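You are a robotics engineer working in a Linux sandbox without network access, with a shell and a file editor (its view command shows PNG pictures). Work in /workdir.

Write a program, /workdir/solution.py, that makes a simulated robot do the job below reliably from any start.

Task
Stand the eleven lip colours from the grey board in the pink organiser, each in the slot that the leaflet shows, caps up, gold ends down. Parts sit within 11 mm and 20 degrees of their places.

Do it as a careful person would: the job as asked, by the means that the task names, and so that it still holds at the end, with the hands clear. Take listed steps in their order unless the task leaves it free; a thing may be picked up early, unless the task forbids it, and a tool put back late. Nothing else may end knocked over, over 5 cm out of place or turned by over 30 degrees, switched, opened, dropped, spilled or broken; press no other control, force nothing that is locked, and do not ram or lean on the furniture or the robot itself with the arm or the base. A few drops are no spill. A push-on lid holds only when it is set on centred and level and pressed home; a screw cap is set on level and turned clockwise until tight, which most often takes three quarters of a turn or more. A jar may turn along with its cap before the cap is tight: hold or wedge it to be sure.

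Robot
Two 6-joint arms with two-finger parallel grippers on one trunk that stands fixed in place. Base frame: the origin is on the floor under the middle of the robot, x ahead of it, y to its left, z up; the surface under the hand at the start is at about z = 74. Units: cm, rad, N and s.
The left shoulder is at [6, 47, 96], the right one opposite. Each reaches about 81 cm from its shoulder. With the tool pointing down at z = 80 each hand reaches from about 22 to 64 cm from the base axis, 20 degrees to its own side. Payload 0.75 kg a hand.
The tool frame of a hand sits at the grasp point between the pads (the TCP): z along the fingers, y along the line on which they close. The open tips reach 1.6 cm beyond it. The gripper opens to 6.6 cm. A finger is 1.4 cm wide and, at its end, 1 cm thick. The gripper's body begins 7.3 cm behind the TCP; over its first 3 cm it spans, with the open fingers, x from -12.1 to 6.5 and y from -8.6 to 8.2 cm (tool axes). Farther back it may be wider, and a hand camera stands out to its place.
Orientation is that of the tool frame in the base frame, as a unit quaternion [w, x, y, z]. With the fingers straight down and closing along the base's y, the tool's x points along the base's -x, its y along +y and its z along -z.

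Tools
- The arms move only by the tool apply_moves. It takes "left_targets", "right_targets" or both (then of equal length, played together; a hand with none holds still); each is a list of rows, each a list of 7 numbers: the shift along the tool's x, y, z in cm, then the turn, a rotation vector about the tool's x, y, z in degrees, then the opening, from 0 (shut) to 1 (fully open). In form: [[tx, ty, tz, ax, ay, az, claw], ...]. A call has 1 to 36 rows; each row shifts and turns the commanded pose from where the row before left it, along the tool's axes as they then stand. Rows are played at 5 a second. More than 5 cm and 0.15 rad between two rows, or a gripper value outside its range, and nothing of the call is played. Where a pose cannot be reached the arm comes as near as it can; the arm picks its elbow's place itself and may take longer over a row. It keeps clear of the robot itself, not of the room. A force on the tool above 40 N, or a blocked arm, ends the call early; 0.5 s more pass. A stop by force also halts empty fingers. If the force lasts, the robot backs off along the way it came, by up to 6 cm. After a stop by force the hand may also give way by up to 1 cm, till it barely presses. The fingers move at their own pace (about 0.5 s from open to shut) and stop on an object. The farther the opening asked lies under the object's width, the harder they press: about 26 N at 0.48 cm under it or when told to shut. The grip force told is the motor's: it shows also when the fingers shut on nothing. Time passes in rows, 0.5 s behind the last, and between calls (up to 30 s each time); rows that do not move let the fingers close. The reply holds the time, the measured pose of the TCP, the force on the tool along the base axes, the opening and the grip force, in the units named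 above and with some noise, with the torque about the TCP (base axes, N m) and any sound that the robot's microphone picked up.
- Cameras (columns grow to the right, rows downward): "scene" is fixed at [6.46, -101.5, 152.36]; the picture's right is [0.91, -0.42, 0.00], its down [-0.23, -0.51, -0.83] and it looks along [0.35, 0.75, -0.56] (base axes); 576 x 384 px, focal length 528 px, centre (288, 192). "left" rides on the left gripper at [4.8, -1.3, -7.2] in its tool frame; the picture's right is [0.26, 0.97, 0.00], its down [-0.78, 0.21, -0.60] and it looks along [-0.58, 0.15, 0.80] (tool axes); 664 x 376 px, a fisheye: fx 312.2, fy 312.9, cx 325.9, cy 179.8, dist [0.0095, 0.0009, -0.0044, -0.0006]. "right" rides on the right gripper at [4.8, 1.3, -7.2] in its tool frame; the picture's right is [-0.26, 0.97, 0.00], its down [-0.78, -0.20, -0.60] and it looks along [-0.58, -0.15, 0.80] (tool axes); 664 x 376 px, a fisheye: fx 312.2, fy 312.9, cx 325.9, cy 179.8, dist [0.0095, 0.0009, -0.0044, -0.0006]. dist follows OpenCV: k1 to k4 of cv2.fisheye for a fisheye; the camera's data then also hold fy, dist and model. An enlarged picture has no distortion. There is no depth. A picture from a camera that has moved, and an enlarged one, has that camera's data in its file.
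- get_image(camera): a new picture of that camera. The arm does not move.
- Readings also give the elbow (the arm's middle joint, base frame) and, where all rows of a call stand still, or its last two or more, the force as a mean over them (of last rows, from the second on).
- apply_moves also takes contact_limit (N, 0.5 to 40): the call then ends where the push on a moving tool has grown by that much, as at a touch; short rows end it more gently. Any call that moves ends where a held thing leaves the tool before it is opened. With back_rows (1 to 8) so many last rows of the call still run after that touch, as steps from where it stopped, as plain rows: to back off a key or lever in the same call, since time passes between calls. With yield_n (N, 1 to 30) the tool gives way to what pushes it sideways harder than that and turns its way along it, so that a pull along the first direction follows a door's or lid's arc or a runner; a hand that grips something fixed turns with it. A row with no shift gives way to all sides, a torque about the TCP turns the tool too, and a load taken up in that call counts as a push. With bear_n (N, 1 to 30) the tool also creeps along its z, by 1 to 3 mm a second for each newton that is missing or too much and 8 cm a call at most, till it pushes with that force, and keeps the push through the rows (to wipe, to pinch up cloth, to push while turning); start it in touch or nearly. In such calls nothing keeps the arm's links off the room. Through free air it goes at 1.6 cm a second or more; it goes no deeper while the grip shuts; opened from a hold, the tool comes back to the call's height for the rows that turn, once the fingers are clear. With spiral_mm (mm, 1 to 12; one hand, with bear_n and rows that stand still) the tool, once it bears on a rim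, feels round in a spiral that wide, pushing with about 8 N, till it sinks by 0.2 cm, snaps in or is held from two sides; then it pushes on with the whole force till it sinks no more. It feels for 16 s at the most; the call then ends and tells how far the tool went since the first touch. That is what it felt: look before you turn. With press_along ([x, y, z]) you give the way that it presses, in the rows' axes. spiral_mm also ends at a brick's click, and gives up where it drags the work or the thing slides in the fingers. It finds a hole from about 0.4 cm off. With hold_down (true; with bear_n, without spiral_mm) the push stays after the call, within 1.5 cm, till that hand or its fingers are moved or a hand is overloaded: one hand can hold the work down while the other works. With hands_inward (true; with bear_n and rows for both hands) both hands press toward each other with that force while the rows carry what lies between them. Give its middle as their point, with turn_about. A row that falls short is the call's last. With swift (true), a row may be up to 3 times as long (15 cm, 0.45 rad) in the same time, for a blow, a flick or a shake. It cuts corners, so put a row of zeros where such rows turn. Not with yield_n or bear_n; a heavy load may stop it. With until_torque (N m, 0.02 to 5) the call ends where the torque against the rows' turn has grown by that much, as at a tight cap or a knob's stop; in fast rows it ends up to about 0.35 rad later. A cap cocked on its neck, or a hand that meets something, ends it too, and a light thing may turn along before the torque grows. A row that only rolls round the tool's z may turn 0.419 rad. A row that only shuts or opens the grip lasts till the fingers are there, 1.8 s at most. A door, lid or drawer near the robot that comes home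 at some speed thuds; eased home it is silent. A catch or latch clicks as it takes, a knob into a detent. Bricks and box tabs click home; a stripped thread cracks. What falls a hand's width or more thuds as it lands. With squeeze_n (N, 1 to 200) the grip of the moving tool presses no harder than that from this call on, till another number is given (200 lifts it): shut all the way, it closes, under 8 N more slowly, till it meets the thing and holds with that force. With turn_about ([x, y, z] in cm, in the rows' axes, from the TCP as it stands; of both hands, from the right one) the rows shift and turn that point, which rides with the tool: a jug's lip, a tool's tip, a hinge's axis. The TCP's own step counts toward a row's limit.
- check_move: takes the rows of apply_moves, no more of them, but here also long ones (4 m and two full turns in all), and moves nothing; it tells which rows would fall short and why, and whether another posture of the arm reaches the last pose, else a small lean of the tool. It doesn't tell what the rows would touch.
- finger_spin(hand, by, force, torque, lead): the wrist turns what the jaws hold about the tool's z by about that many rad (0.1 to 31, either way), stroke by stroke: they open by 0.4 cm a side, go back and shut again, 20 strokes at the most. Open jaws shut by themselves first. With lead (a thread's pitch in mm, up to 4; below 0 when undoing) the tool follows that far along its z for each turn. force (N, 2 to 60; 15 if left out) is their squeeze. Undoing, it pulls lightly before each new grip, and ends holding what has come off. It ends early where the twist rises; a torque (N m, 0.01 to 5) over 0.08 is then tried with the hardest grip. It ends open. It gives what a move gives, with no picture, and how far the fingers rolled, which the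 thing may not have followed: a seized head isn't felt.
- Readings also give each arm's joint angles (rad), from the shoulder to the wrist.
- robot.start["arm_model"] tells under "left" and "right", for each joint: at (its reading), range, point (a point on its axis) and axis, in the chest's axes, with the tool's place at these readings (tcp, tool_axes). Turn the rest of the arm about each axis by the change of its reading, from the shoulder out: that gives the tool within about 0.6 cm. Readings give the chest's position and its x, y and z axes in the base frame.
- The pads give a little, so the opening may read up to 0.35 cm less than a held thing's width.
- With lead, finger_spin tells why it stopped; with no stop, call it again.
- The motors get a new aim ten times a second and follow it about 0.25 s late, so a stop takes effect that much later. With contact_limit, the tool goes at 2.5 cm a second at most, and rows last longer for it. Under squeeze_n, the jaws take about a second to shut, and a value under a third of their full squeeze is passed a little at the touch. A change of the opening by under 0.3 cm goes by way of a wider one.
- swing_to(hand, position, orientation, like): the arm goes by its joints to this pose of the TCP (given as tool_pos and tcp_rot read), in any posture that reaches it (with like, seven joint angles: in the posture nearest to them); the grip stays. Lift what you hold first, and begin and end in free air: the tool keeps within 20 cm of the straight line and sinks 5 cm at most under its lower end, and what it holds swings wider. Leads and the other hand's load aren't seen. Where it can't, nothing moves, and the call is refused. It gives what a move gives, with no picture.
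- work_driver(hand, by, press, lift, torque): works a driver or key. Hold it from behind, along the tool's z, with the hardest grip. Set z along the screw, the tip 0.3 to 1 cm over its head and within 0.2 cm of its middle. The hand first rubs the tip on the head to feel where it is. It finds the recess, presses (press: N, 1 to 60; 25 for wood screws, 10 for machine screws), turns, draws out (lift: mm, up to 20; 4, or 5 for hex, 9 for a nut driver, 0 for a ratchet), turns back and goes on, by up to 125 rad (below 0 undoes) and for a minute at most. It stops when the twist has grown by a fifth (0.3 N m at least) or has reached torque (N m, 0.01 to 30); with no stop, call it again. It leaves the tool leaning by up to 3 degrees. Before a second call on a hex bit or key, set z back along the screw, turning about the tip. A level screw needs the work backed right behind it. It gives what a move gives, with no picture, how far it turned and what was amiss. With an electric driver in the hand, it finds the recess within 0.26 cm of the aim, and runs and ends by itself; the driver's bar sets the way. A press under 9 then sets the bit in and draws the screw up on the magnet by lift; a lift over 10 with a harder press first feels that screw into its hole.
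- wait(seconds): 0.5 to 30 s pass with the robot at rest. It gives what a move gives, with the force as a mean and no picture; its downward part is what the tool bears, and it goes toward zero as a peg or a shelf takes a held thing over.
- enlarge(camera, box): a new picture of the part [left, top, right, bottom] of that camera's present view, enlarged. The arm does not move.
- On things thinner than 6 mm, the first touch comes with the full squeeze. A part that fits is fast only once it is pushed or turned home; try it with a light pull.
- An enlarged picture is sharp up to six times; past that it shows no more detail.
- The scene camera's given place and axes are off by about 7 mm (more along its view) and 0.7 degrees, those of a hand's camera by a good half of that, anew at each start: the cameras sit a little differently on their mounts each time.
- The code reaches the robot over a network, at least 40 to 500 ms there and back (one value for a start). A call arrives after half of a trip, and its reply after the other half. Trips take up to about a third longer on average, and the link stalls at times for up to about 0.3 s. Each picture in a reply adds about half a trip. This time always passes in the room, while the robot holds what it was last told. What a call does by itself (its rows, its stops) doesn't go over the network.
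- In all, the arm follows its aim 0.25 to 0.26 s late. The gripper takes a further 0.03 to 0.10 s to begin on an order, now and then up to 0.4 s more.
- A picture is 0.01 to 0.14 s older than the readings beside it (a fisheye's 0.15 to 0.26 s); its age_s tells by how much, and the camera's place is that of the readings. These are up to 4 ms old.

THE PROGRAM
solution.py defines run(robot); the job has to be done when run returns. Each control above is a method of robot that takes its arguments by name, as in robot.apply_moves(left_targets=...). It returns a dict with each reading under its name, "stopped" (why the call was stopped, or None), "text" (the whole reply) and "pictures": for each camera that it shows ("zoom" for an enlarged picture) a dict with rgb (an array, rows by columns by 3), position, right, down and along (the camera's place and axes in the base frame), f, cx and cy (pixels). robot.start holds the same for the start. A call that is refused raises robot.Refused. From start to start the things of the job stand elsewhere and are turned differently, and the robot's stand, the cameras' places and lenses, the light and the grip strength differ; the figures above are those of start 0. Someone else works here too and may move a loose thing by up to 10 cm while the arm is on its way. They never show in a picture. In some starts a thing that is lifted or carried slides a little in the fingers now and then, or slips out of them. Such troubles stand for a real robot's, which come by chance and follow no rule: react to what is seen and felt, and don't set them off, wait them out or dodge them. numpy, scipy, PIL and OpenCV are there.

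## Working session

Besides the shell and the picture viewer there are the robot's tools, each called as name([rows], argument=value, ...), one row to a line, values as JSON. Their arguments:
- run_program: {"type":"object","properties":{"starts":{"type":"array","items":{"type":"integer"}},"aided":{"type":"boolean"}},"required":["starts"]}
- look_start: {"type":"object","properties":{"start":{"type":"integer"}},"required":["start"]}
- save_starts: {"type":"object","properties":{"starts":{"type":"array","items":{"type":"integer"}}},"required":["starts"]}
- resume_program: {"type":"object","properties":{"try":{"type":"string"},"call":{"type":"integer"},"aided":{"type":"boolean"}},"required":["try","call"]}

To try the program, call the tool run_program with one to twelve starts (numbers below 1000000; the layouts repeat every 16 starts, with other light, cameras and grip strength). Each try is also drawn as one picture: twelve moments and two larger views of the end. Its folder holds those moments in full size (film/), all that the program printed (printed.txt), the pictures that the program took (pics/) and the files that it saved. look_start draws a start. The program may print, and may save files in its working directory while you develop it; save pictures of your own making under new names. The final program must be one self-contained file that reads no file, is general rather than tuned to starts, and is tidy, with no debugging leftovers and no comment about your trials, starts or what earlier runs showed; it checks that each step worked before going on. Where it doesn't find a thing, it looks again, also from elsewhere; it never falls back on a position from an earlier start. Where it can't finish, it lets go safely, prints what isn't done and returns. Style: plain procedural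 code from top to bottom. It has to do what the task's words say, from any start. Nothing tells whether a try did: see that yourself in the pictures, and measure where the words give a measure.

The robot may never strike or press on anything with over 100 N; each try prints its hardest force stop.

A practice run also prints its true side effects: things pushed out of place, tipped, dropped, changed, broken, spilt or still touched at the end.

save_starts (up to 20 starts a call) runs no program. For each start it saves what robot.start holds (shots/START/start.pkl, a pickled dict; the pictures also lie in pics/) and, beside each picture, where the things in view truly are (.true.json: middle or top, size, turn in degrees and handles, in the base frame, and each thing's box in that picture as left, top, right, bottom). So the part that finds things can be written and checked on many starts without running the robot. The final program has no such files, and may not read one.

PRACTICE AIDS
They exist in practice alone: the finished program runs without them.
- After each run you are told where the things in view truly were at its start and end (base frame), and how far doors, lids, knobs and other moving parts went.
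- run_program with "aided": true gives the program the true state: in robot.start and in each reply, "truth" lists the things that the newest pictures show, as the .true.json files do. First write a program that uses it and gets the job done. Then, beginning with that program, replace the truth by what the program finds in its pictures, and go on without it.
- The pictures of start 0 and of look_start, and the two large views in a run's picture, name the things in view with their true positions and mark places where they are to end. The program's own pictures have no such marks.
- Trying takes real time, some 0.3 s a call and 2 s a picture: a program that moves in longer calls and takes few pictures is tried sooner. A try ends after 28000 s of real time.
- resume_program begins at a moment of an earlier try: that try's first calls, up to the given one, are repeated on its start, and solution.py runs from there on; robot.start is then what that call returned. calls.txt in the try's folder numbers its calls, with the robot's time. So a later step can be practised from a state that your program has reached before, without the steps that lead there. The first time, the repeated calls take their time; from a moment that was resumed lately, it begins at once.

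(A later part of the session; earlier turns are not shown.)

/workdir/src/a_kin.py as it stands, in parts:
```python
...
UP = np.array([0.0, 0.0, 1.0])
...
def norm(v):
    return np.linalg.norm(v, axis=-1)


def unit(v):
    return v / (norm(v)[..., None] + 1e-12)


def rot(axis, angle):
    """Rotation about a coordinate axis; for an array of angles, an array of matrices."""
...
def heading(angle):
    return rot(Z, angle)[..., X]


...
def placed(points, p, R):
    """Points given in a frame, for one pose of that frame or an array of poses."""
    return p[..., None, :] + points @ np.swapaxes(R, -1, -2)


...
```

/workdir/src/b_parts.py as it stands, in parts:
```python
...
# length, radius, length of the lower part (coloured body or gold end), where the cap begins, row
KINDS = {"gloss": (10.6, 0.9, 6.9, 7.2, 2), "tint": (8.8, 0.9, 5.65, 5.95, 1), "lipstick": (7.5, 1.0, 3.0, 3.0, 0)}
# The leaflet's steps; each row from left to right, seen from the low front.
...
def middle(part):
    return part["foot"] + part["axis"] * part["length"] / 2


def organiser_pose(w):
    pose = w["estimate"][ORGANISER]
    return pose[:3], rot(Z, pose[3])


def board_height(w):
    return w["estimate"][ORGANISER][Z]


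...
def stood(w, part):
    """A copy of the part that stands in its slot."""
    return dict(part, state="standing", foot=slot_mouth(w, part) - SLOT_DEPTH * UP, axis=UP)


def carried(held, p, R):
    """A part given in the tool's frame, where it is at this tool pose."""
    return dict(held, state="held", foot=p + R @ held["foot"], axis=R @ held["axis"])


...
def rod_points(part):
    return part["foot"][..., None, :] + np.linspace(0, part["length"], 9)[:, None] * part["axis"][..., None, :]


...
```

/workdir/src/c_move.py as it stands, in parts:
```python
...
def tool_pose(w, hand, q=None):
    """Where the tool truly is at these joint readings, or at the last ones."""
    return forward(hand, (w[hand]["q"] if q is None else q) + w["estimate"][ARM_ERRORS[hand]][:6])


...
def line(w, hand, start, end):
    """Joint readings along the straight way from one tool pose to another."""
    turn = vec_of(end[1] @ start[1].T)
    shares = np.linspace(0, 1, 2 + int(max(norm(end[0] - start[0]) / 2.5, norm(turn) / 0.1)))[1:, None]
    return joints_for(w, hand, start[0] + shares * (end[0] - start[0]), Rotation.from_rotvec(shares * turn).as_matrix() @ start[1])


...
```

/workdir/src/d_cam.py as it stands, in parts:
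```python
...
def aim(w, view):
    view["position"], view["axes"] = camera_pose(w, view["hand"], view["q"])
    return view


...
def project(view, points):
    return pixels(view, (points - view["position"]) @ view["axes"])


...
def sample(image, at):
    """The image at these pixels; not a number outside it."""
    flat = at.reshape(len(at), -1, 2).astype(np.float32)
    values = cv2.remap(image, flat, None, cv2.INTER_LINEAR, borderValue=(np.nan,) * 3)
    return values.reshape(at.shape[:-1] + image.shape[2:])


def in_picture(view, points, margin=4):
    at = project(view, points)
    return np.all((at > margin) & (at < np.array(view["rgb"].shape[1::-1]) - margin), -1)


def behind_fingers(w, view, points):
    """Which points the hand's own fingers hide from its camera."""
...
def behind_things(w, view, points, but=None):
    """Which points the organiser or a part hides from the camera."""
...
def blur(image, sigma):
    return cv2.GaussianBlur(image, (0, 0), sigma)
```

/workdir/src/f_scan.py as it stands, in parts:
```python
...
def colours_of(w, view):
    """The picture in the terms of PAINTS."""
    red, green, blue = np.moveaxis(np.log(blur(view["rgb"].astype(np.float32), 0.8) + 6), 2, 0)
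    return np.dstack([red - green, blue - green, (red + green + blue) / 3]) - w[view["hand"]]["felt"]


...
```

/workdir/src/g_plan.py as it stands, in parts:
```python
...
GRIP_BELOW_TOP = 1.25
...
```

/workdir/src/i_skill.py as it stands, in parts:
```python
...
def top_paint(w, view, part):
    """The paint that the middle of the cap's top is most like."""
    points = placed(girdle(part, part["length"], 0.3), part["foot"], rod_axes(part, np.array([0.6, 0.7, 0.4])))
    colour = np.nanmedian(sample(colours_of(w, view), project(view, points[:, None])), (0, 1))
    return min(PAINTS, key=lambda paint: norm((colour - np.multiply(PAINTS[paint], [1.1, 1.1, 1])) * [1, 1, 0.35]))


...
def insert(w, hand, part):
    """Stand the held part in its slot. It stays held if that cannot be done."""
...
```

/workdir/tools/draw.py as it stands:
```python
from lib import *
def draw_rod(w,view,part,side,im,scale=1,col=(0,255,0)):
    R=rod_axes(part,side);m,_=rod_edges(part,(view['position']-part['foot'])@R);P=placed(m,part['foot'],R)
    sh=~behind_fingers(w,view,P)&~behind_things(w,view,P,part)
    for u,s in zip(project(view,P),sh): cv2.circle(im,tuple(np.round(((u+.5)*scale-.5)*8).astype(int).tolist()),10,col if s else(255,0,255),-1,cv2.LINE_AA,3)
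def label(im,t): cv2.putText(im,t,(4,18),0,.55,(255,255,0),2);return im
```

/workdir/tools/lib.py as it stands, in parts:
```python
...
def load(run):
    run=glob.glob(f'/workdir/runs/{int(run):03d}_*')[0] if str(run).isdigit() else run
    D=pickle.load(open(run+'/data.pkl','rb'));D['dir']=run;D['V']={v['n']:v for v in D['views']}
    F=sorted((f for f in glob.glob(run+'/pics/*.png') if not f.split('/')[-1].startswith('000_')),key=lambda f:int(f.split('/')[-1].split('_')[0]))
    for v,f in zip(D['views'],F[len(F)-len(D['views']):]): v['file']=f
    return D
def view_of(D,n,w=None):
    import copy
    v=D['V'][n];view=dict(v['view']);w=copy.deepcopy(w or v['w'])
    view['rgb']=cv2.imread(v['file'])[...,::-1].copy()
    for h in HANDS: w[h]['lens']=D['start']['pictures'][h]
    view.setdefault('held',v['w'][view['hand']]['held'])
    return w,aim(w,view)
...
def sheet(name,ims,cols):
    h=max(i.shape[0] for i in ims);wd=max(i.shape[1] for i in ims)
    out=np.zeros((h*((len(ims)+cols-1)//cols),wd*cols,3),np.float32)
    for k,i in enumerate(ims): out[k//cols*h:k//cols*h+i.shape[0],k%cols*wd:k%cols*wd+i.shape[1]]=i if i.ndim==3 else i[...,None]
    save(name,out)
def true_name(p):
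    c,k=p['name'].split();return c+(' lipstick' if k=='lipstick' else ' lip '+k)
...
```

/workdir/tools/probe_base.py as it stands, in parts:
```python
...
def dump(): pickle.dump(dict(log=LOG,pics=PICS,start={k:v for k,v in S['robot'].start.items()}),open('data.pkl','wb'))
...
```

```bash
cd /workdir && python - <<'E'
import re
s=open('src/b_parts.py').read()
s=s.replace('"tint": (8.8, 0.9, 5.65, 5.95, 1), "lipstick": (7.5, 1.0, 3.0, 3.0, 0)','"tint": (8.8, 0.9, 5.47, 5.77, 1), "lipstick": (7.5, 1.0, 2.96, 2.96, 0)')
open('src/b_parts.py','w').write(s)
E
cat > src/f_rod.py <<'E'


# ---------------------------------------------------------------- measuring one part by its outline
DOT_RADIUS = 0.6  # of the coloured dot on the cap of a gloss or a tint
ANY_SIDE = np.array([0.6, 0.7, 0.4])


def rod_axes(part, side=ANY_SIDE):
    """The part's own axes: x as near to the side as may be, z toward the cap."""
    y = unit(np.cross(part["axis"], side))
    return np.column_stack([np.cross(y, part["axis"]), y, part["axis"]])


def girdle(part, height, radius, square=True):
    """Points round the part at a height, in its own axes."""
    ways = heading(np.linspace(0, 2 * np.pi, 32, endpoint=False))
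    if square and part["kind"] == "tint":
        ways = ways / (np.abs(ways) ** 3).sum(1, keepdims=True) ** (1 / 3)
    return ways * radius + height * UP


def rod_edges(part, eye):
    """Points on the edges that show from the eye, and the edge's direction at each; all in the part's own axes."""
    length, radius = part["length"], part["radius"]
    profile = [(0, 0.08), (0.08, 0)] + [(length - 0.35 * (1 - np.sin(a)), 0.35 * (1 - np.cos(a))) for a in np.linspace(0, np.pi / 2, 4)]
    skin = np.vstack([girdle(part, height, radius - inset) for height, inset in profile])
    seen = (skin - eye) @ rod_axes(dict(axis=unit(length / 2 * UP - eye)))
    flat = seen[:, :2] / seen[:, 2:]
    hull = cv2.convexHull(flat.astype(np.float32), returnPoints=False)[:, 0]
    hull = np.r_[hull, hull[0]]
    way = np.r_[0, np.cumsum(norm(np.diff(flat[hull], axis=0)))]
    lines = [np.column_stack([np.interp(np.linspace(0, way[-1], 65), way, skin[hull, i]) for i in range(3)])]
    for height in {part["lower"], part["cap"]}:
        ring = girdle(part, height, radius)
        lines.append(np.roll(ring, 16 - np.argmax(unit(ring * [1, 1, 0]) @ eye), 0)[11:22])
    if eye[Z] > length + 1 and part["kind"] != "lipstick":
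        dot = girdle(part, length, DOT_RADIUS, square=False)
        lines.append(np.vstack([dot, dot[0]])[::2] * [1.02, 1.02, 1])
    return np.vstack([(line[1:] + line[:-1]) / 2 for line in lines]), np.vstack([unit(np.diff(line, axis=0)) for line in lines])


def edge_image(rgb, sigma):
    """Edges as vectors at twice their angle, with a length from 0 (none) to 1 (plain)."""
    smooth = blur(np.log(rgb.astype(np.float32) + 25), sigma)
    dx, dy = (cv2.Sobel(smooth, -1, *order) * sigma / 8 for order in ((1, 0), (0, 1)))
    edges = np.dstack([(dx * dx - dy * dy).sum(2), 2 * (dx * dy).sum(2)])
    size = norm(edges)[..., None] + 1e-9
    return edges / (size + 0.05 * np.sqrt(size))


def apartness(at, reach):
    """For each set of pixels, a weight for each: 1 if it is alone, less where several crowd on the same edge."""
    x, y = np.moveaxis((at / reach).astype(np.float32), 2, 0)
    return 1 / np.maximum(1 - (x[:, None] - x[..., None]) ** 2 - (y[:, None] - y[..., None]) ** 2, 0).sum(2)


def fit_rod(w, view, part, side, doubt):
    """The part as it best fits the edges in a view, and how well (0 to 1).

    The doubt is how far it may be from where it is thought to be: along its own x, y and z, and tilted about x and y."""
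    pivot = (part["length"] - GRIP_BELOW_TOP if part["state"] == "held" else part["length"] / 2) * UP
    axes = rod_axes(part, side)
    centre = part["foot"] + axes @ pivot
    per_cm = view["f"] / norm(centre - view["position"])
    edges = edge_image(view["rgb"], max(1.0, 0.025 * per_cm))
    random = np.random.default_rng(0)

    def posed(x):
        R = axes @ rot(X, x[..., 3]) @ rot(Y, x[..., 4])
        return centre + x[..., :3] @ axes.T - R @ pivot, R

    best = np.zeros((1, 5))
    for spread, count, keep, haze in ((1, 5000, 60, 0.09), (0.2, 3000, 30, 0.06), (0.1, 1500, 15, 0.035), (0.05, 800, 6, 0.02),
                                      (0.025, 400, 3, 0.012), (0.012, 300, 1, 0.012)):
        foot, R = posed(best[0])
        model, ways = rod_edges(part, (view["position"] - foot) @ R)
        points = placed(model, foot, R)
        shown = in_picture(view, points) & ~behind_fingers(w, view, points) & ~behind_things(w, view, points, part)
        if shown.sum() < 20:
            return part, 0
        along = project(view, points + 0.1 * ways @ R.T) - project(view, points)
        angle = 2 * np.arctan2(along[shown, X], -along[shown, Y])
        steps = np.maximum(spread * doubt, np.minimum(doubt, 2.5 * spread * np.array([0.3, 0.3, 0.6, 0.06, 0.06])))
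        x = np.vstack([best, np.resize(best, (count, 5)) + random.triangular(-1, 0, 1, (count, 5)) * 1.3 * steps])
        at = project(view, placed(model[shown], *posed(x)))
        found = np.nan_to_num(sample(blur(edges, haze * per_cm), at))
        plain = found[..., 0] * np.cos(angle) + found[..., 1] * np.sin(angle)
        weights = np.vstack([apartness(some, 0.25 * per_cm) for some in np.array_split(at, count // 100)])
        quality = (plain * weights).sum(1) / weights.sum(1)
        merit = quality * np.sqrt(weights.sum(1)) * (1 - 0.015 * np.log(1 + (4 * x / doubt) ** 2).sum(1))
        order = np.argsort(-merit)[:keep]
        best = x[order]
    foot, R = posed(best[0])
    return dict(part, foot=foot, axis=R[:, Z]), quality[order[0]]
E
cat > tools/heldeval.py <<'E'
import sys;sys.path.insert(0,'/workdir/tools')
from draw import *
# heldeval.py RUNDIR : refit all held pictures from the hold at pick time; print foot in tool frame per carry
D=load('/workdir/runs/'+sys.argv[1]);out=[];prior=None;t0=time.process_time()
for f in D['fits']:
    if f['prior']['state']!='held': prior=None;continue
    w,v=view_of(D,f['n']);p,R=tool_pose(w,v['hand'],v['q'])
    L,r,lo,cp,_=KINDS[f['prior']['kind']]
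    if prior is None: prior=dict(f['prior'],lower=lo,cap=cp,foot=(f['prior']['foot']-p)@R,axis=f['prior']['axis']@R);out.append([])
    fit,q=fit_rod(w,v,carried(prior,p,R),R[:,Y],np.array([0.12,0.5,0.8,0.22,0.035]))
    A=rod_axes(prior,np.array([0,1.,0]));h=dict(fit,foot=(fit['foot']-p)@R,axis=fit['axis']@R)
    T=D['V'][f['n']]['truth'];t=T[true_name(fit)];o=T['pink stepped organiser']
    e=middle(fit)-t['centre']-np.r_[w['estimate'][24:26]-o['centre'][:2],board_height(w)-74.8]
    out[-1].append(dict(n=f['n'],name=fit['name'],slant=np.degrees(np.arccos(-prior['axis'][Z])),q=q,foot=(h['foot']-prior['foot'])@A,top=(rod_points(h)[-1]-rod_points(prior)[-1])@A,T=e@R@A))
    f.update(fit=fit,quality=q)
for c in out:
    F=np.array([e['foot'] for e in c]);m=np.median(F,0);Tm=np.median([e['T'] for e in c],0)
    print(c[0]['n'],c[0]['name'],round(c[0]['slant']),'foot',m,'T',Tm,'q',round(min(e['q'] for e in c),2),'dev',np.round(norm((F-m)[:,:2]),2))
print(time.process_time()-t0,sum(map(len,out)))
pickle.dump(D['fits'],open('/tmp/fits_'+sys.argv[1]+'.pk','wb'))
E
python tools/heldeval.py 012_start3 > /tmp/t1 2>&1 & python tools/heldeval.py 012_start100 > /tmp/t2 2>&1; wait; cat /tmp/t1 /tmp/t2 | tr -s ' '
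```

```text
66 green gloss 66 foot [-0. -0.11 0.03] T [ 0.04 -0.01 0.09] q 0.68 dev [0.16 0.01 0.03]
94 purple gloss 56 foot [ 0.06 -0.09 0.03] T [ 0.04 -0.06 0.01] q 0.7 dev [0.12 0. 0.02]
133 yellow gloss 55 foot [-0.03 0.01 -0.02] T [ 0.06 -0.1 0.08] q 0.73 dev [0.06 0. 0.04]
159 red gloss 55 foot [-0.01 0.62 0. ] T [ 0.05 -0.13 0.11] q 0.73 dev [0.02 0. 0.04]
183 teal tint 64 foot [-0.04 -0.01 0.08] T [0.05 0.03 0.01] q 0.71 dev [0. 0.01 0.09]
242 pink tint 46 foot [-0.01 -0.25 0.14] T [ 0.06 -0.02 -0.04] q 0.67 dev [0.03 0.07 0.53 0.01 0.01 0.04 0.02 0.02 0.01 0.03]
320 pink tint 46 foot [-0.01 -0.18 0.38] T [0.09 0.04 0.01] q 0.67 dev [0.04 0. 0.35 0.05 0.35]
369 orange tint 45 foot [ 0. -0.18 0.14] T [ 0.09 -0.1 -0. ] q 0.68 dev [0.02 0.07 0.02 0.53 0.02 0.02 0.02 0.17 0.01 0.05 0.19 0.15 0.16 0.18]
463 orange tint 45 foot [-0.01 0.14 0.05] T [ 0.05 -0.15 0. ] q 0.7 dev [0.03 0.07 0.61 0.02 0.02 0.03 0.03 0.02 0.03 0.09 0.03]
544 blue tint 73 foot [-0.01 0.34 0.1 ] T [ 0.16 -0.16 0.13] q 0.62 dev [0.25 0.01 0.02]
587 brown lipstick 55 foot [-0.02 -0.2 0.13] T [ 0.12 -0.08 0.13] q 0.67 dev [0.07 0.08 0.08 0.08 0.08 0.09 0.28 0.28]
657 brown lipstick 56 foot [-0.05 0.02 0.06] T [ 0.08 -0.11 0.22] q 0.64 dev [0.07 0.01 0.04 0.06 0.01 0.09 0.17 0.14 0.19]
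723 white lipstick 56 foot [-0.02 0.22 0.07] T [ 0.11 -0.15 0.2 ] q 0.73 dev [0. 0.02 0.03 0. 0.04]
810 black lipstick 56 foot [-0.01 -0.07 0.1 ] T [ 0.14 -0.07 0.27] q 0.66 dev [0.03 0. 0.03]
48.734412919 83
65 red gloss 64 foot [ 0.02 -0.01 -0.04] T [ 0.02 -0. 0.05] q 0.66 dev [0.08 0. 0.16]
103 yellow gloss 55 foot [ 0.03 -0.15 -0.06] T [ 0.06 -0.09 0.04] q 0.69 dev [0.01 0.02 0.02 0.08]
130 purple gloss 56 foot [ 0.01 -0.06 -0. ] T [-0. -0.06 0.03] q 0.73 dev [0.01 0.03 0.05]
157 green gloss 56 foot [ 0.02 0.3 -0.14] T [-0.13 0. -0.06] q 0.71 dev [0.12 0. 0.03]
197 blue tint 45 foot [-0.02 -0.08 0.19] T [ 0.03 -0.06 -0.12] q 0.63 dev [0.04 0.04 0.03 0.03 0.03 0.01 0.01 0.02 0.02]
278 blue tint 46 foot [-0.04 -0.06 0.12] T [-0.04 -0.03 -0.02] q 0.64 dev [0.04 0.02 0.04 0. 0.03 0.02 0.02 0. 0.04]
360 blue tint 46 foot [ 0.02 -0.04 0.1 ] T [ 0.02 0.03 -0.08] q 0.67 dev [0. 0.02 0.03]
388 orange tint 64 foot [ 0.01 -0.19 0.23] T [0.03 0. 0.08] q 0.7 dev [0.09 0.01 0.02]
428 pink tint 46 foot [ 0.03 -0.1 0.22] T [ 0. -0. -0.04] q 0.67 dev [0. 0.02 0.03 0.01 0.01 0. 0.03 0.01 0.02]
505 pink tint 45 foot [ 0.04 -0.11 0.23] T [ 0. -0.03 -0.1 ] q 0.67 dev [0.01 0.28 0.04 0.01 0.02 0.02 0.01 0.02 0.01]
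579 pink tint 45 foot [0.02 0.2 0.26] T [ 0. -0.02 -0.07] q 0.67 dev [0.02 0.27 0.3 0.01 0.02 0.01 0.03 0.01 0.02 0.32]
658 pink tint 45 foot [ 0. -0.12 0.22] T [ 0.01 -0.1 -0.02] q 0.64 dev [0.04 0.08 0.05 0.02 0.03 0.03 0.02 0.01 0.13 0.16]
742 pink tint 45 foot [-0. -0.1 -0.01] T [ 0.07 -0.02 -0.04] q 0.65 dev [0.02 0.02 0.03 0.06 0.13 0.14 0.16]
802 teal tint 45 foot [ 0.01 -0.15 0.14] T [-0. -0.04 -0.05] q 0.66 dev [0.09 0.41 0.24 0.09 0.06 0.07 0.14 0.14 0.18 0.16]
881 teal tint 45 foot [ 0.01 -0.08 0.29] T [-0.03 0.09 -0.14] q 0.64 dev [0.11 0.28 0.56 0.12 0.1 0.19 0.08]
927 black lipstick 65 foot [0.01 0.31 0.14] T [ 0.02 -0.08 0.19] q 0.64 dev [0. 0.04 0.01]
971 white lipstick 45 foot [-0.04 0.05 -0.07] T [ 0.03 -0.01 0.2 ] q 0.69 dev [0.02 0.02 0.01]
998 brown lipstick 56 foot [-0.04 -0.05 0.04] T [-0.04 0.02 0.16] q 0.66 dev [0. 0.01 0. ]
83.419103918 108
```

```bash
cd /workdir && python - <<'E'
s=open('src/f_rod.py').read()
s=s.replace("def fit_rod(w, view, part, side, doubt):","def fit_rod(w, view, part, side, doubt, trust=0.015):")
s=s.replace("(1 - 0.015 * np.log(1 + (4 * x / doubt) ** 2).sum(1))","(1 + (4 * x / doubt) ** 2).prod(1) ** -trust")
s=s.replace("tilted about x and y.\"\"\"","tilted about x and y.\n    The greater the trust, the plainer a change must be to be believed.\"\"\"")
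open('src/f_rod.py','w').write(s)
E
grep -h "set_gap.* 0 " runs/012_start3/log.txt | tr -s ' ' | cut -d' ' -f1,5 | tr '\n' ' '
cat > /tmp/h2.py <<'E'
import sys;sys.path.insert(0,'/workdir/tools')
from draw import *
D=load('/workdir/runs/'+sys.argv[1]);F=pickle.load(open('/tmp/fits_'+sys.argv[1]+'.pk','rb'));ref=None
for f in F:
    if f['prior']['state']!='held' or f['prior']['kind']!='tint': ref=None;continue
    w,v=view_of(D,f['n']);p,R=tool_pose(w,v['hand'],v['q'])
    h=dict(f['fit'],foot=(f['fit']['foot']-p)@R,axis=f['fit']['axis']@R)
    if ref is None: ref=h;continue
    A=rod_axes(ref,np.array([0,1.,0]));d0=(h['foot']-ref['foot'])@A
    if norm(d0[:2])<0.12: continue
    o=[]
    for tr in (0.04,0.08):
        fit,q=fit_rod(w,v,carried(ref,p,R),R[:,Y],np.array([0.12,0.5,0.8,0.22,0.035]),tr)
        o.append((((fit['foot']-p)@R-ref['foot'])@A,round(q,2)))
    print(f['n'],'free foot',d0,'top',(rod_points(h)[-1]-rod_points(ref)[-1])@A,round(f['quality'],2),*o[0],*o[1])
E
python /tmp/h2.py 012_start3 > /tmp/t1 2>&1 & python /tmp/h2.py 012_start100 > /tmp/t2 2>&1; wait; cat /tmp/t1 /tmp/t2 | tr -s ' '
```

```text
[62] 1.64 [89] 1.63 [114] 1.64 [129] 1.67 [155] 1.64 [178] 1.71 [204] 1.66 [219] 1.67 [238] 1.67 [316] 1.68 [349] 1.66 [365] 1.65 [459] 1.71 [540] 1.68 [564] 1.88 [579] 1.87 [653] 1.95 [719] 1.88 [759] 1.88 [775] 1.89 [791] 1.89 [806] 1.92 249 free foot [-0.07 0.52 -0.07] top [-0.03 0.03 -0.09] 0.68 [-0.02 0.02 0.01] 0.68 [-0.02 0.02 0.02] 0.67
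327 free foot [ 0.03 0.39 -0.1 ] top [-0.01 0.04 -0.1 ] 0.7 [-0.01 0.03 -0.03] 0.69 [-0.01 0.02 -0.02] 0.69
338 free foot [ 0.02 0.39 -0.07] top [-0.01 0.04 -0.07] 0.72 [ 0.01 -0.01 -0. ] 0.72 [-0.01 -0.01 0.02] 0.72
379 free foot [-0.06 0.55 -0.18] top [-0.04 0.07 -0.2 ] 0.72 [-0.01 0.03 -0.03] 0.68 [-0.01 0.02 -0.01] 0.68
411 free foot [ 0.14 0.09 -0.16] top [-0.03 0.06 -0.16] 0.71 [-0. 0.03 -0.06] 0.7 [-0. 0.03 -0.03] 0.69
427 free foot [-0.03 -0.17 -0.11] top [-0.03 0.07 -0.11] 0.71 [ 0.01 -0.19 -0.03] 0.71 [-0. -0.19 -0.02] 0.71
431 free foot [-0.01 -0.14 -0.12] top [-0.02 0.06 -0.12] 0.73 [ 0.01 -0.14 -0.05] 0.72 [-0. -0.12 -0.03] 0.71
434 free foot [-0.05 -0.14 -0.1 ] top [-0.02 0.06 -0.1 ] 0.74 [-0.03 -0.17 -0.04] 0.73 [-0.02 -0.15 -0.02] 0.72
437 free foot [-0.01 -0.16 -0.11] top [-0.02 0.07 -0.11] 0.7 [-0.01 -0.17 -0.05] 0.69 [ 0. -0.16 -0.04] 0.69
470 free foot [0.02 0.58 0.06] top [ 0. -0.05 0.04] 0.7 [-0.01 0.01 0.03] 0.69 [0. 0.02 0.03] 0.69
519 free foot [ 0.03 -0.12 -0.02] top [-0. 0.01 -0.02] 0.75 [ 0.01 -0.11 -0.02] 0.74 [-0. -0.11 -0.01] 0.74
548 free foot [-0. 0.25 0.03] top [ 0. -0.07 0.03] 0.73 [-0.01 0.26 0.01] 0.74 [-0.01 0.25 -0. ] 0.74
553 free foot [-0.02 0.25 0.05] top [ 0. -0.1 0.05] 0.68 [-0.02 0.23 0.01] 0.69 [-0.01 0.23 0.02] 0.69
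509 free foot [0.01 0.29 0.05] top [ 0. -0.02 0.05] 0.68 [0.02 0.27 0.05] 0.68 [0.01 0.01 0.05] 0.67
583 free foot [ 0.04 0.28 -0.04] top [ 0.01 0.01 -0.04] 0.68 [ 0.01 -0.01 0.01] 0.68 [ 0.01 -0. 0.02] 0.68
591 free foot [-0.04 0.31 0.08] top [-0.01 -0.02 0.07] 0.72 [-0.03 0.31 0.02] 0.72 [-0.01 0.3 0.02] 0.71
632 free foot [ 0.02 0.33 -0.04] top [-0. 0.05 -0.04] 0.68 [0.01 0.05 0.01] 0.68 [0. 0.05 0.02] 0.68
714 free foot [ 0.04 -0.16 0.03] top [0. 0.01 0.03] 0.72 [ 0.02 -0.17 0.05] 0.72 [ 0.01 -0.17 0.05] 0.72
718 free foot [ 0.05 -0.19 0.07] top [-0.01 0.01 0.07] 0.74 [ 0.04 -0.18 0.05] 0.74 [ 0.02 -0.18 0.04] 0.73
761 free foot [ 0.05 -0.12 -0.14] top [-0.02 -0. -0.14] 0.74 [ 0.02 -0.12 -0.15] 0.75 [ 0.02 -0.11 -0.12] 0.74
765 free foot [ 0.04 -0.14 -0.04] top [-0.03 -0.03 -0.04] 0.67 [ 0.02 -0.13 -0.08] 0.67 [ 0.02 -0.12 -0.09] 0.66
771 free foot [ 0.02 -0.16 -0.07] top [-0.03 -0.03 -0.07] 0.69 [ 0. -0.18 -0.07] 0.68 [-0. -0.15 -0.08] 0.67
806 free foot [0.1 0.34 0.01] top [ 0. 0.01 -0. ] 0.69 [ 0.01 -0. 0.06] 0.65 [0. 0.01 0.04] 0.65
809 free foot [-0.18 -0.13 0.11] top [-0.01 -0.03 0.1 ] 0.69 [-0.01 -0.08 0.07] 0.65 [-0.01 -0.08 0.03] 0.64
836 free foot [ 0.05 -0.21 0.09] top [-0.02 -0.01 0.09] 0.73 [ 0.02 -0.2 0.02] 0.73 [ 0.02 -0.2 0.01] 0.72
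840 free foot [ 0.08 -0.21 0.06] top [-0.01 0. 0.05] 0.7 [ 0.06 -0.2 0.05] 0.7 [ 0.04 -0.19 0.03] 0.7
852 free foot [ 0.04 -0.26 0.08] top [-0.02 -0. 0.07] 0.73 [ 0.02 -0.24 0. ] 0.72 [ 0.01 -0.24 0.02] 0.72
856 free foot [ 0.07 -0.23 0.06] top [-0.01 0.01 0.05] 0.73 [ 0.05 -0.23 0.05] 0.72 [ 0.02 -0.2 0.03] 0.71
885 free foot [-0.01 0.39 0. ] top [-0.01 0.01 -0. ] 0.66 [0. 0.37 0.05] 0.66 [-0. 0.01 0.01] 0.64
888 free foot [ 0. 0.67 -0.03] top [ 0.02 0.02 -0.05] 0.64 [ 0.01 -0.02 0.02] 0.65 [ 0.01 -0.01 0.02] 0.65
906 free foot [ 0.01 0.3 -0. ] top [ 0. -0. -0.01] 0.68 [0. 0.02 0.02] 0.69 [0. 0.03 0.01] 0.69
912 free foot [-0.08 0.11 0.06] top [-0.01 -0.02 0.06] 0.68 [-0.01 -0.03 0.03] 0.67 [-0.01 -0.02 0.03] 0.67
```

```bash
cd /workdir && cat > /tmp/s.py <<'E'
import sys;sys.path.insert(0,'/workdir/tools')
from draw import *
D=load('/workdir/runs/'+sys.argv[1]);ims=[];lastn=None
for f in D['fits']:
    if f['prior']['state']!='standing': continue
    w,v=view_of(D,f['n'])
    for p in w['parts']: p['lower'],p['cap']=KINDS[p['kind']][2:4]
    part=[p for p in w['parts'] if p['name']==f['prior']['name']][0];up=dict(part,foot=f['prior']['foot'],axis=UP,state='standing')
    if not D['V'][f['n']]['zoom']:
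        w['estimate']=D['V'][min([m for m in D['V'] if m>f['n']],default=f['n'])]['w']['estimate'];aim(w,v);up=stood(w,part)
    O=organiser_pose(w)[1]
    fit,q=fit_rod(w,v,up,O[:,X],np.array([0.6,0.6,0.4,0.15,0.15]))
    top=(rod_points(fit)[-1]-rod_points(up)[-1])@O
    pts=placed(girdle(part,part['length'],0.3),fit['foot'],rod_axes(fit));col=np.nanmedian(sample(colours_of(w,v),project(v,pts[:,None])),(0,1))
    print(f['n'],part['name'],round(q,2),'top',top,'foot',(fit['foot']-up['foot'])@O,top_paint(w,v,fit),col)
    if f['n']!=lastn: ims.append(label(cv2.resize(v['rgb'],None,fx=.5,fy=.5,interpolation=cv2.INTER_AREA) if D['V'][f['n']]['zoom'] else v['rgb'][:332,166:498].copy(),str(f['n'])))
    lastn=f['n']
    if D['V'][f['n']]['zoom']: draw_rod(w,v,fit,O[:,X],ims[-1],.5)
sheet('/tmp/m'+sys.argv[1][-1]+'.png',ims,5)
E
python /tmp/s.py 012_start3 > /tmp/t1 2>&1 & python /tmp/s.py 012_start100 > /tmp/t2 2>&1; wait; cat /tmp/t1 /tmp/t2 | tr -s ' '
```

```text
81 green gloss 0.69 top [0.06 0.23 0. ] foot [0.05 0.12 0. ] green [-0.74 -0.53 -0.18]
107 purple gloss 0.76 top [0.03 0.03 0.01] foot [-0.12 0.06 0.01] purple [0.52 0.71 0. ]
147 yellow gloss 0.75 top [0. 0.05 0.01] foot [-0.13 0.07 0.01] yellow [ 0.11 -0.98 0.17]
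171 red gloss 0.78 top [0.22 0.09 0. ] foot [0.11 0.03 0.01] red [ 1.09 0.03 -0.19]
196 teal tint 0.72 top [0.01 0.1 0.01] foot [0.01 0.07 0.01] teal [-0.96 -0.06 0.05]
341 pink tint 0.37 top [ 0.58 -0.89 -0.48] foot [-0.6 0.64 -0.26] white [ 0.17 -0. 0.45]
528 orange tint 0.36 top [-0.98 -0.08 -0.06] foot [0.92 0.28 0.16] white [ 0. -0.04 0.72]
532 orange tint 0.43 top [0.19 1.4 0.48] foot [-0.06 -0.35 0.66] black [ 0.02 0.01 -0.84]
556 blue tint 0.76 top [0.2 0.3 0.03] foot [0.09 0.27 0.03] blue [-0.58 0.53 -0.71]
712 brown lipstick 0.67 top [-0.08 0.08 0.05] foot [-0.02 -0.53 0.08] brown [ 0.37 -0.23 -0.73]
751 white lipstick 0.69 top [-0. 0.03 0.06] foot [ 0.12 -0.03 0.06] white [ 0.03 -0.06 0.39]
825 black lipstick 0.65 top [ 0.07 0.28 -0.02] foot [ 0.01 -0.66 0.04] black [ 0.02 -0.01 -0.86]
828 red gloss 0.58 top [ 0.26 0.26 -0.02] foot [ 0.4 0.29 -0.01] white [ 0.22 -0.03 0.53]
828 yellow gloss 0.6 top [ 0.2 -0.17 -0.07] foot [-0.25 0.47 -0.04] orange [ 0.65 -0.82 -0.09]
828 purple gloss 0.75 top [-0.02 0.12 -0.01] foot [-0.11 -0.07 -0.01] purple [0.42 0.58 0.17]
828 green gloss 0.61 top [-0.09 0.29 -0.01] foot [-0.14 0.22 -0.01] green [-0.7 -0.5 -0.02]
828 blue tint 0.82 top [ 0.24 0.33 -0. ] foot [-0.33 0.32 0.01] black [-0.08 0.14 -0.15]
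828 orange tint 0.45 top [ 0.35 -0.11 0.64] foot [-0.51 -0.09 0.68] brown [ 0.51 -0.28 -0.45]
828 pink tint 0.31 top [-0.04 0.15 -0. ] foot [-0.01 -0.02 -0. ] white [0.22 0.01 0.11]
828 teal tint 0.75 top [0.02 0.15 0.01] foot [-0.14 -0.11 0.02] teal [-0.84 -0.06 0.09]
828 black lipstick 0.79 top [ 0.04 0.16 -0. ] foot [-0.35 0.35 0.01] black [ 0.01 -0.02 -0.62]
828 white lipstick 0.51 top [ 0.2 -0.01 0.07] foot [0.07 0.34 0.08] black [ 0.04 -0.08 -0.08]
828 brown lipstick 0.71 top [-0.19 0.04 0. ] foot [ 0.31 -0.01 0.02] brown [ 0.32 -0.18 -0.43]
832 purple gloss 0.71 top [-0.03 0.1 -0.01] foot [-0.08 0.13 -0.01] purple [ 0.56 0.76 -0.07]
76 red gloss 0.69 top [0.03 0.17 0.09] foot [-0.1 0.14 0.09] red [ 0.82 -0. 0.04]
118 yellow gloss 0.66 top [-0.27 -0.26 -0. ] foot [-0.17 -0.15 0. ] yellow [ 0.2 -1.16 0.21]
144 purple gloss 0.66 top [-0.04 -0.08 -0.04] foot [-0.05 -0.08 -0.04] purple [0.34 0.48 0.24]
171 green gloss 0.72 top [ 0.05 -0.12 -0.01] foot [ 0.11 0.09 -0.01] green [-0.63 -0.47 -0.1 ]
375 blue tint 0.73 top [-0.28 -1.41 -0.07] foot [0.01 0.36 0.11] blue [-0.38 0.43 -0.05]
402 orange tint 0.72 top [-0.11 0.33 -0.01] foot [-0. 0.26 -0.01] orange [ 0.68 -0.75 -0.23]
774 pink tint 0.71 top [-0.06 0.05 -0.01] foot [-0.05 -0.05 -0.01] pink [0.42 0.18 0.53]
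915 teal tint 0.71 top [ 0.22 0. -0.03] foot [ 0.2 -0.09 -0.03] teal [-0.51 -0.05 0.33]
943 black lipstick 0.67 top [ 0.01 0.21 -0.04] foot [ 0.39 -0.66 0.02] black [ 0.02 -0.01 -0.53]
985 white lipstick 0.63 top [-0.03 0.29 -0.04] foot [-0.11 -0.74 0.03] white [-0. -0.06 0.75]
1010 brown lipstick 0.58 top [ 0.12 0.2 -0.09] foot [ 0. -1.01 0.01] brown [ 0.3 -0.15 -0.13]
1014 red gloss 0.68 top [ 0.02 0.25 -0.01] foot [ 0.14 0.15 -0. ] red [ 1.32 0.08 -0.66]
1014 yellow gloss 0.7 top [-0.29 -0.26 -0.03] foot [-0.4 0.65 0.01] gold [ 0.09 -0.42 0.56]
1014 purple gloss 0.42 top [-0.07 -0.08 -0.01] foot [ 0. -0.06 -0.01] white [ 0. -0.05 0.74]
1014 green gloss 0.57 top [ 0.08 -0.09 -0.02] foot [-0.17 -0.08 -0.02] green [-0.34 -0.29 0.27]
1014 blue tint 0.58 top [ 0.06 0.26 -0.03] foot [-0.71 -0.3 0.02] blue [-0.42 0.48 -0.23]
1014 orange tint 0.74 top [-0.09 0.27 -0.01] foot [-0.11 0.04 -0.01] white [ 0.3 -0.18 0.48]
1014 pink tint 0.74 top [-0.03 0.07 -0.03] foot [ 0.39 -0.02 -0.02] white [ 0.03 -0.02 0.73]
1014 teal tint 0.66 top [0.26 0.01 0.03] foot [ 0.3 -0.36 0.04] teal [-0.46 -0.05 0.43]
1014 black lipstick 0.64 top [ 0.1 0.01 -0.03] foot [-0.5 -0.52 0.01] black [ 0.03 -0.02 -0.58]
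1014 white lipstick 0.65 top [-0.03 0.11 -0.02] foot [-0.01 0.05 -0.02] white [ 0.01 -0.06 0.64]
1014 brown lipstick 0.65 top [ 0.2 -0.01 -0.03] foot [ 0.99 -0.46 0.02] brown [ 0.3 -0.16 -0.1 ]
1018 purple gloss 0.48 top [-0.16 -0.06 -0.08] foot [ 0.29 0.88 -0.03] white [-0.01 -0.06 0.72]
```

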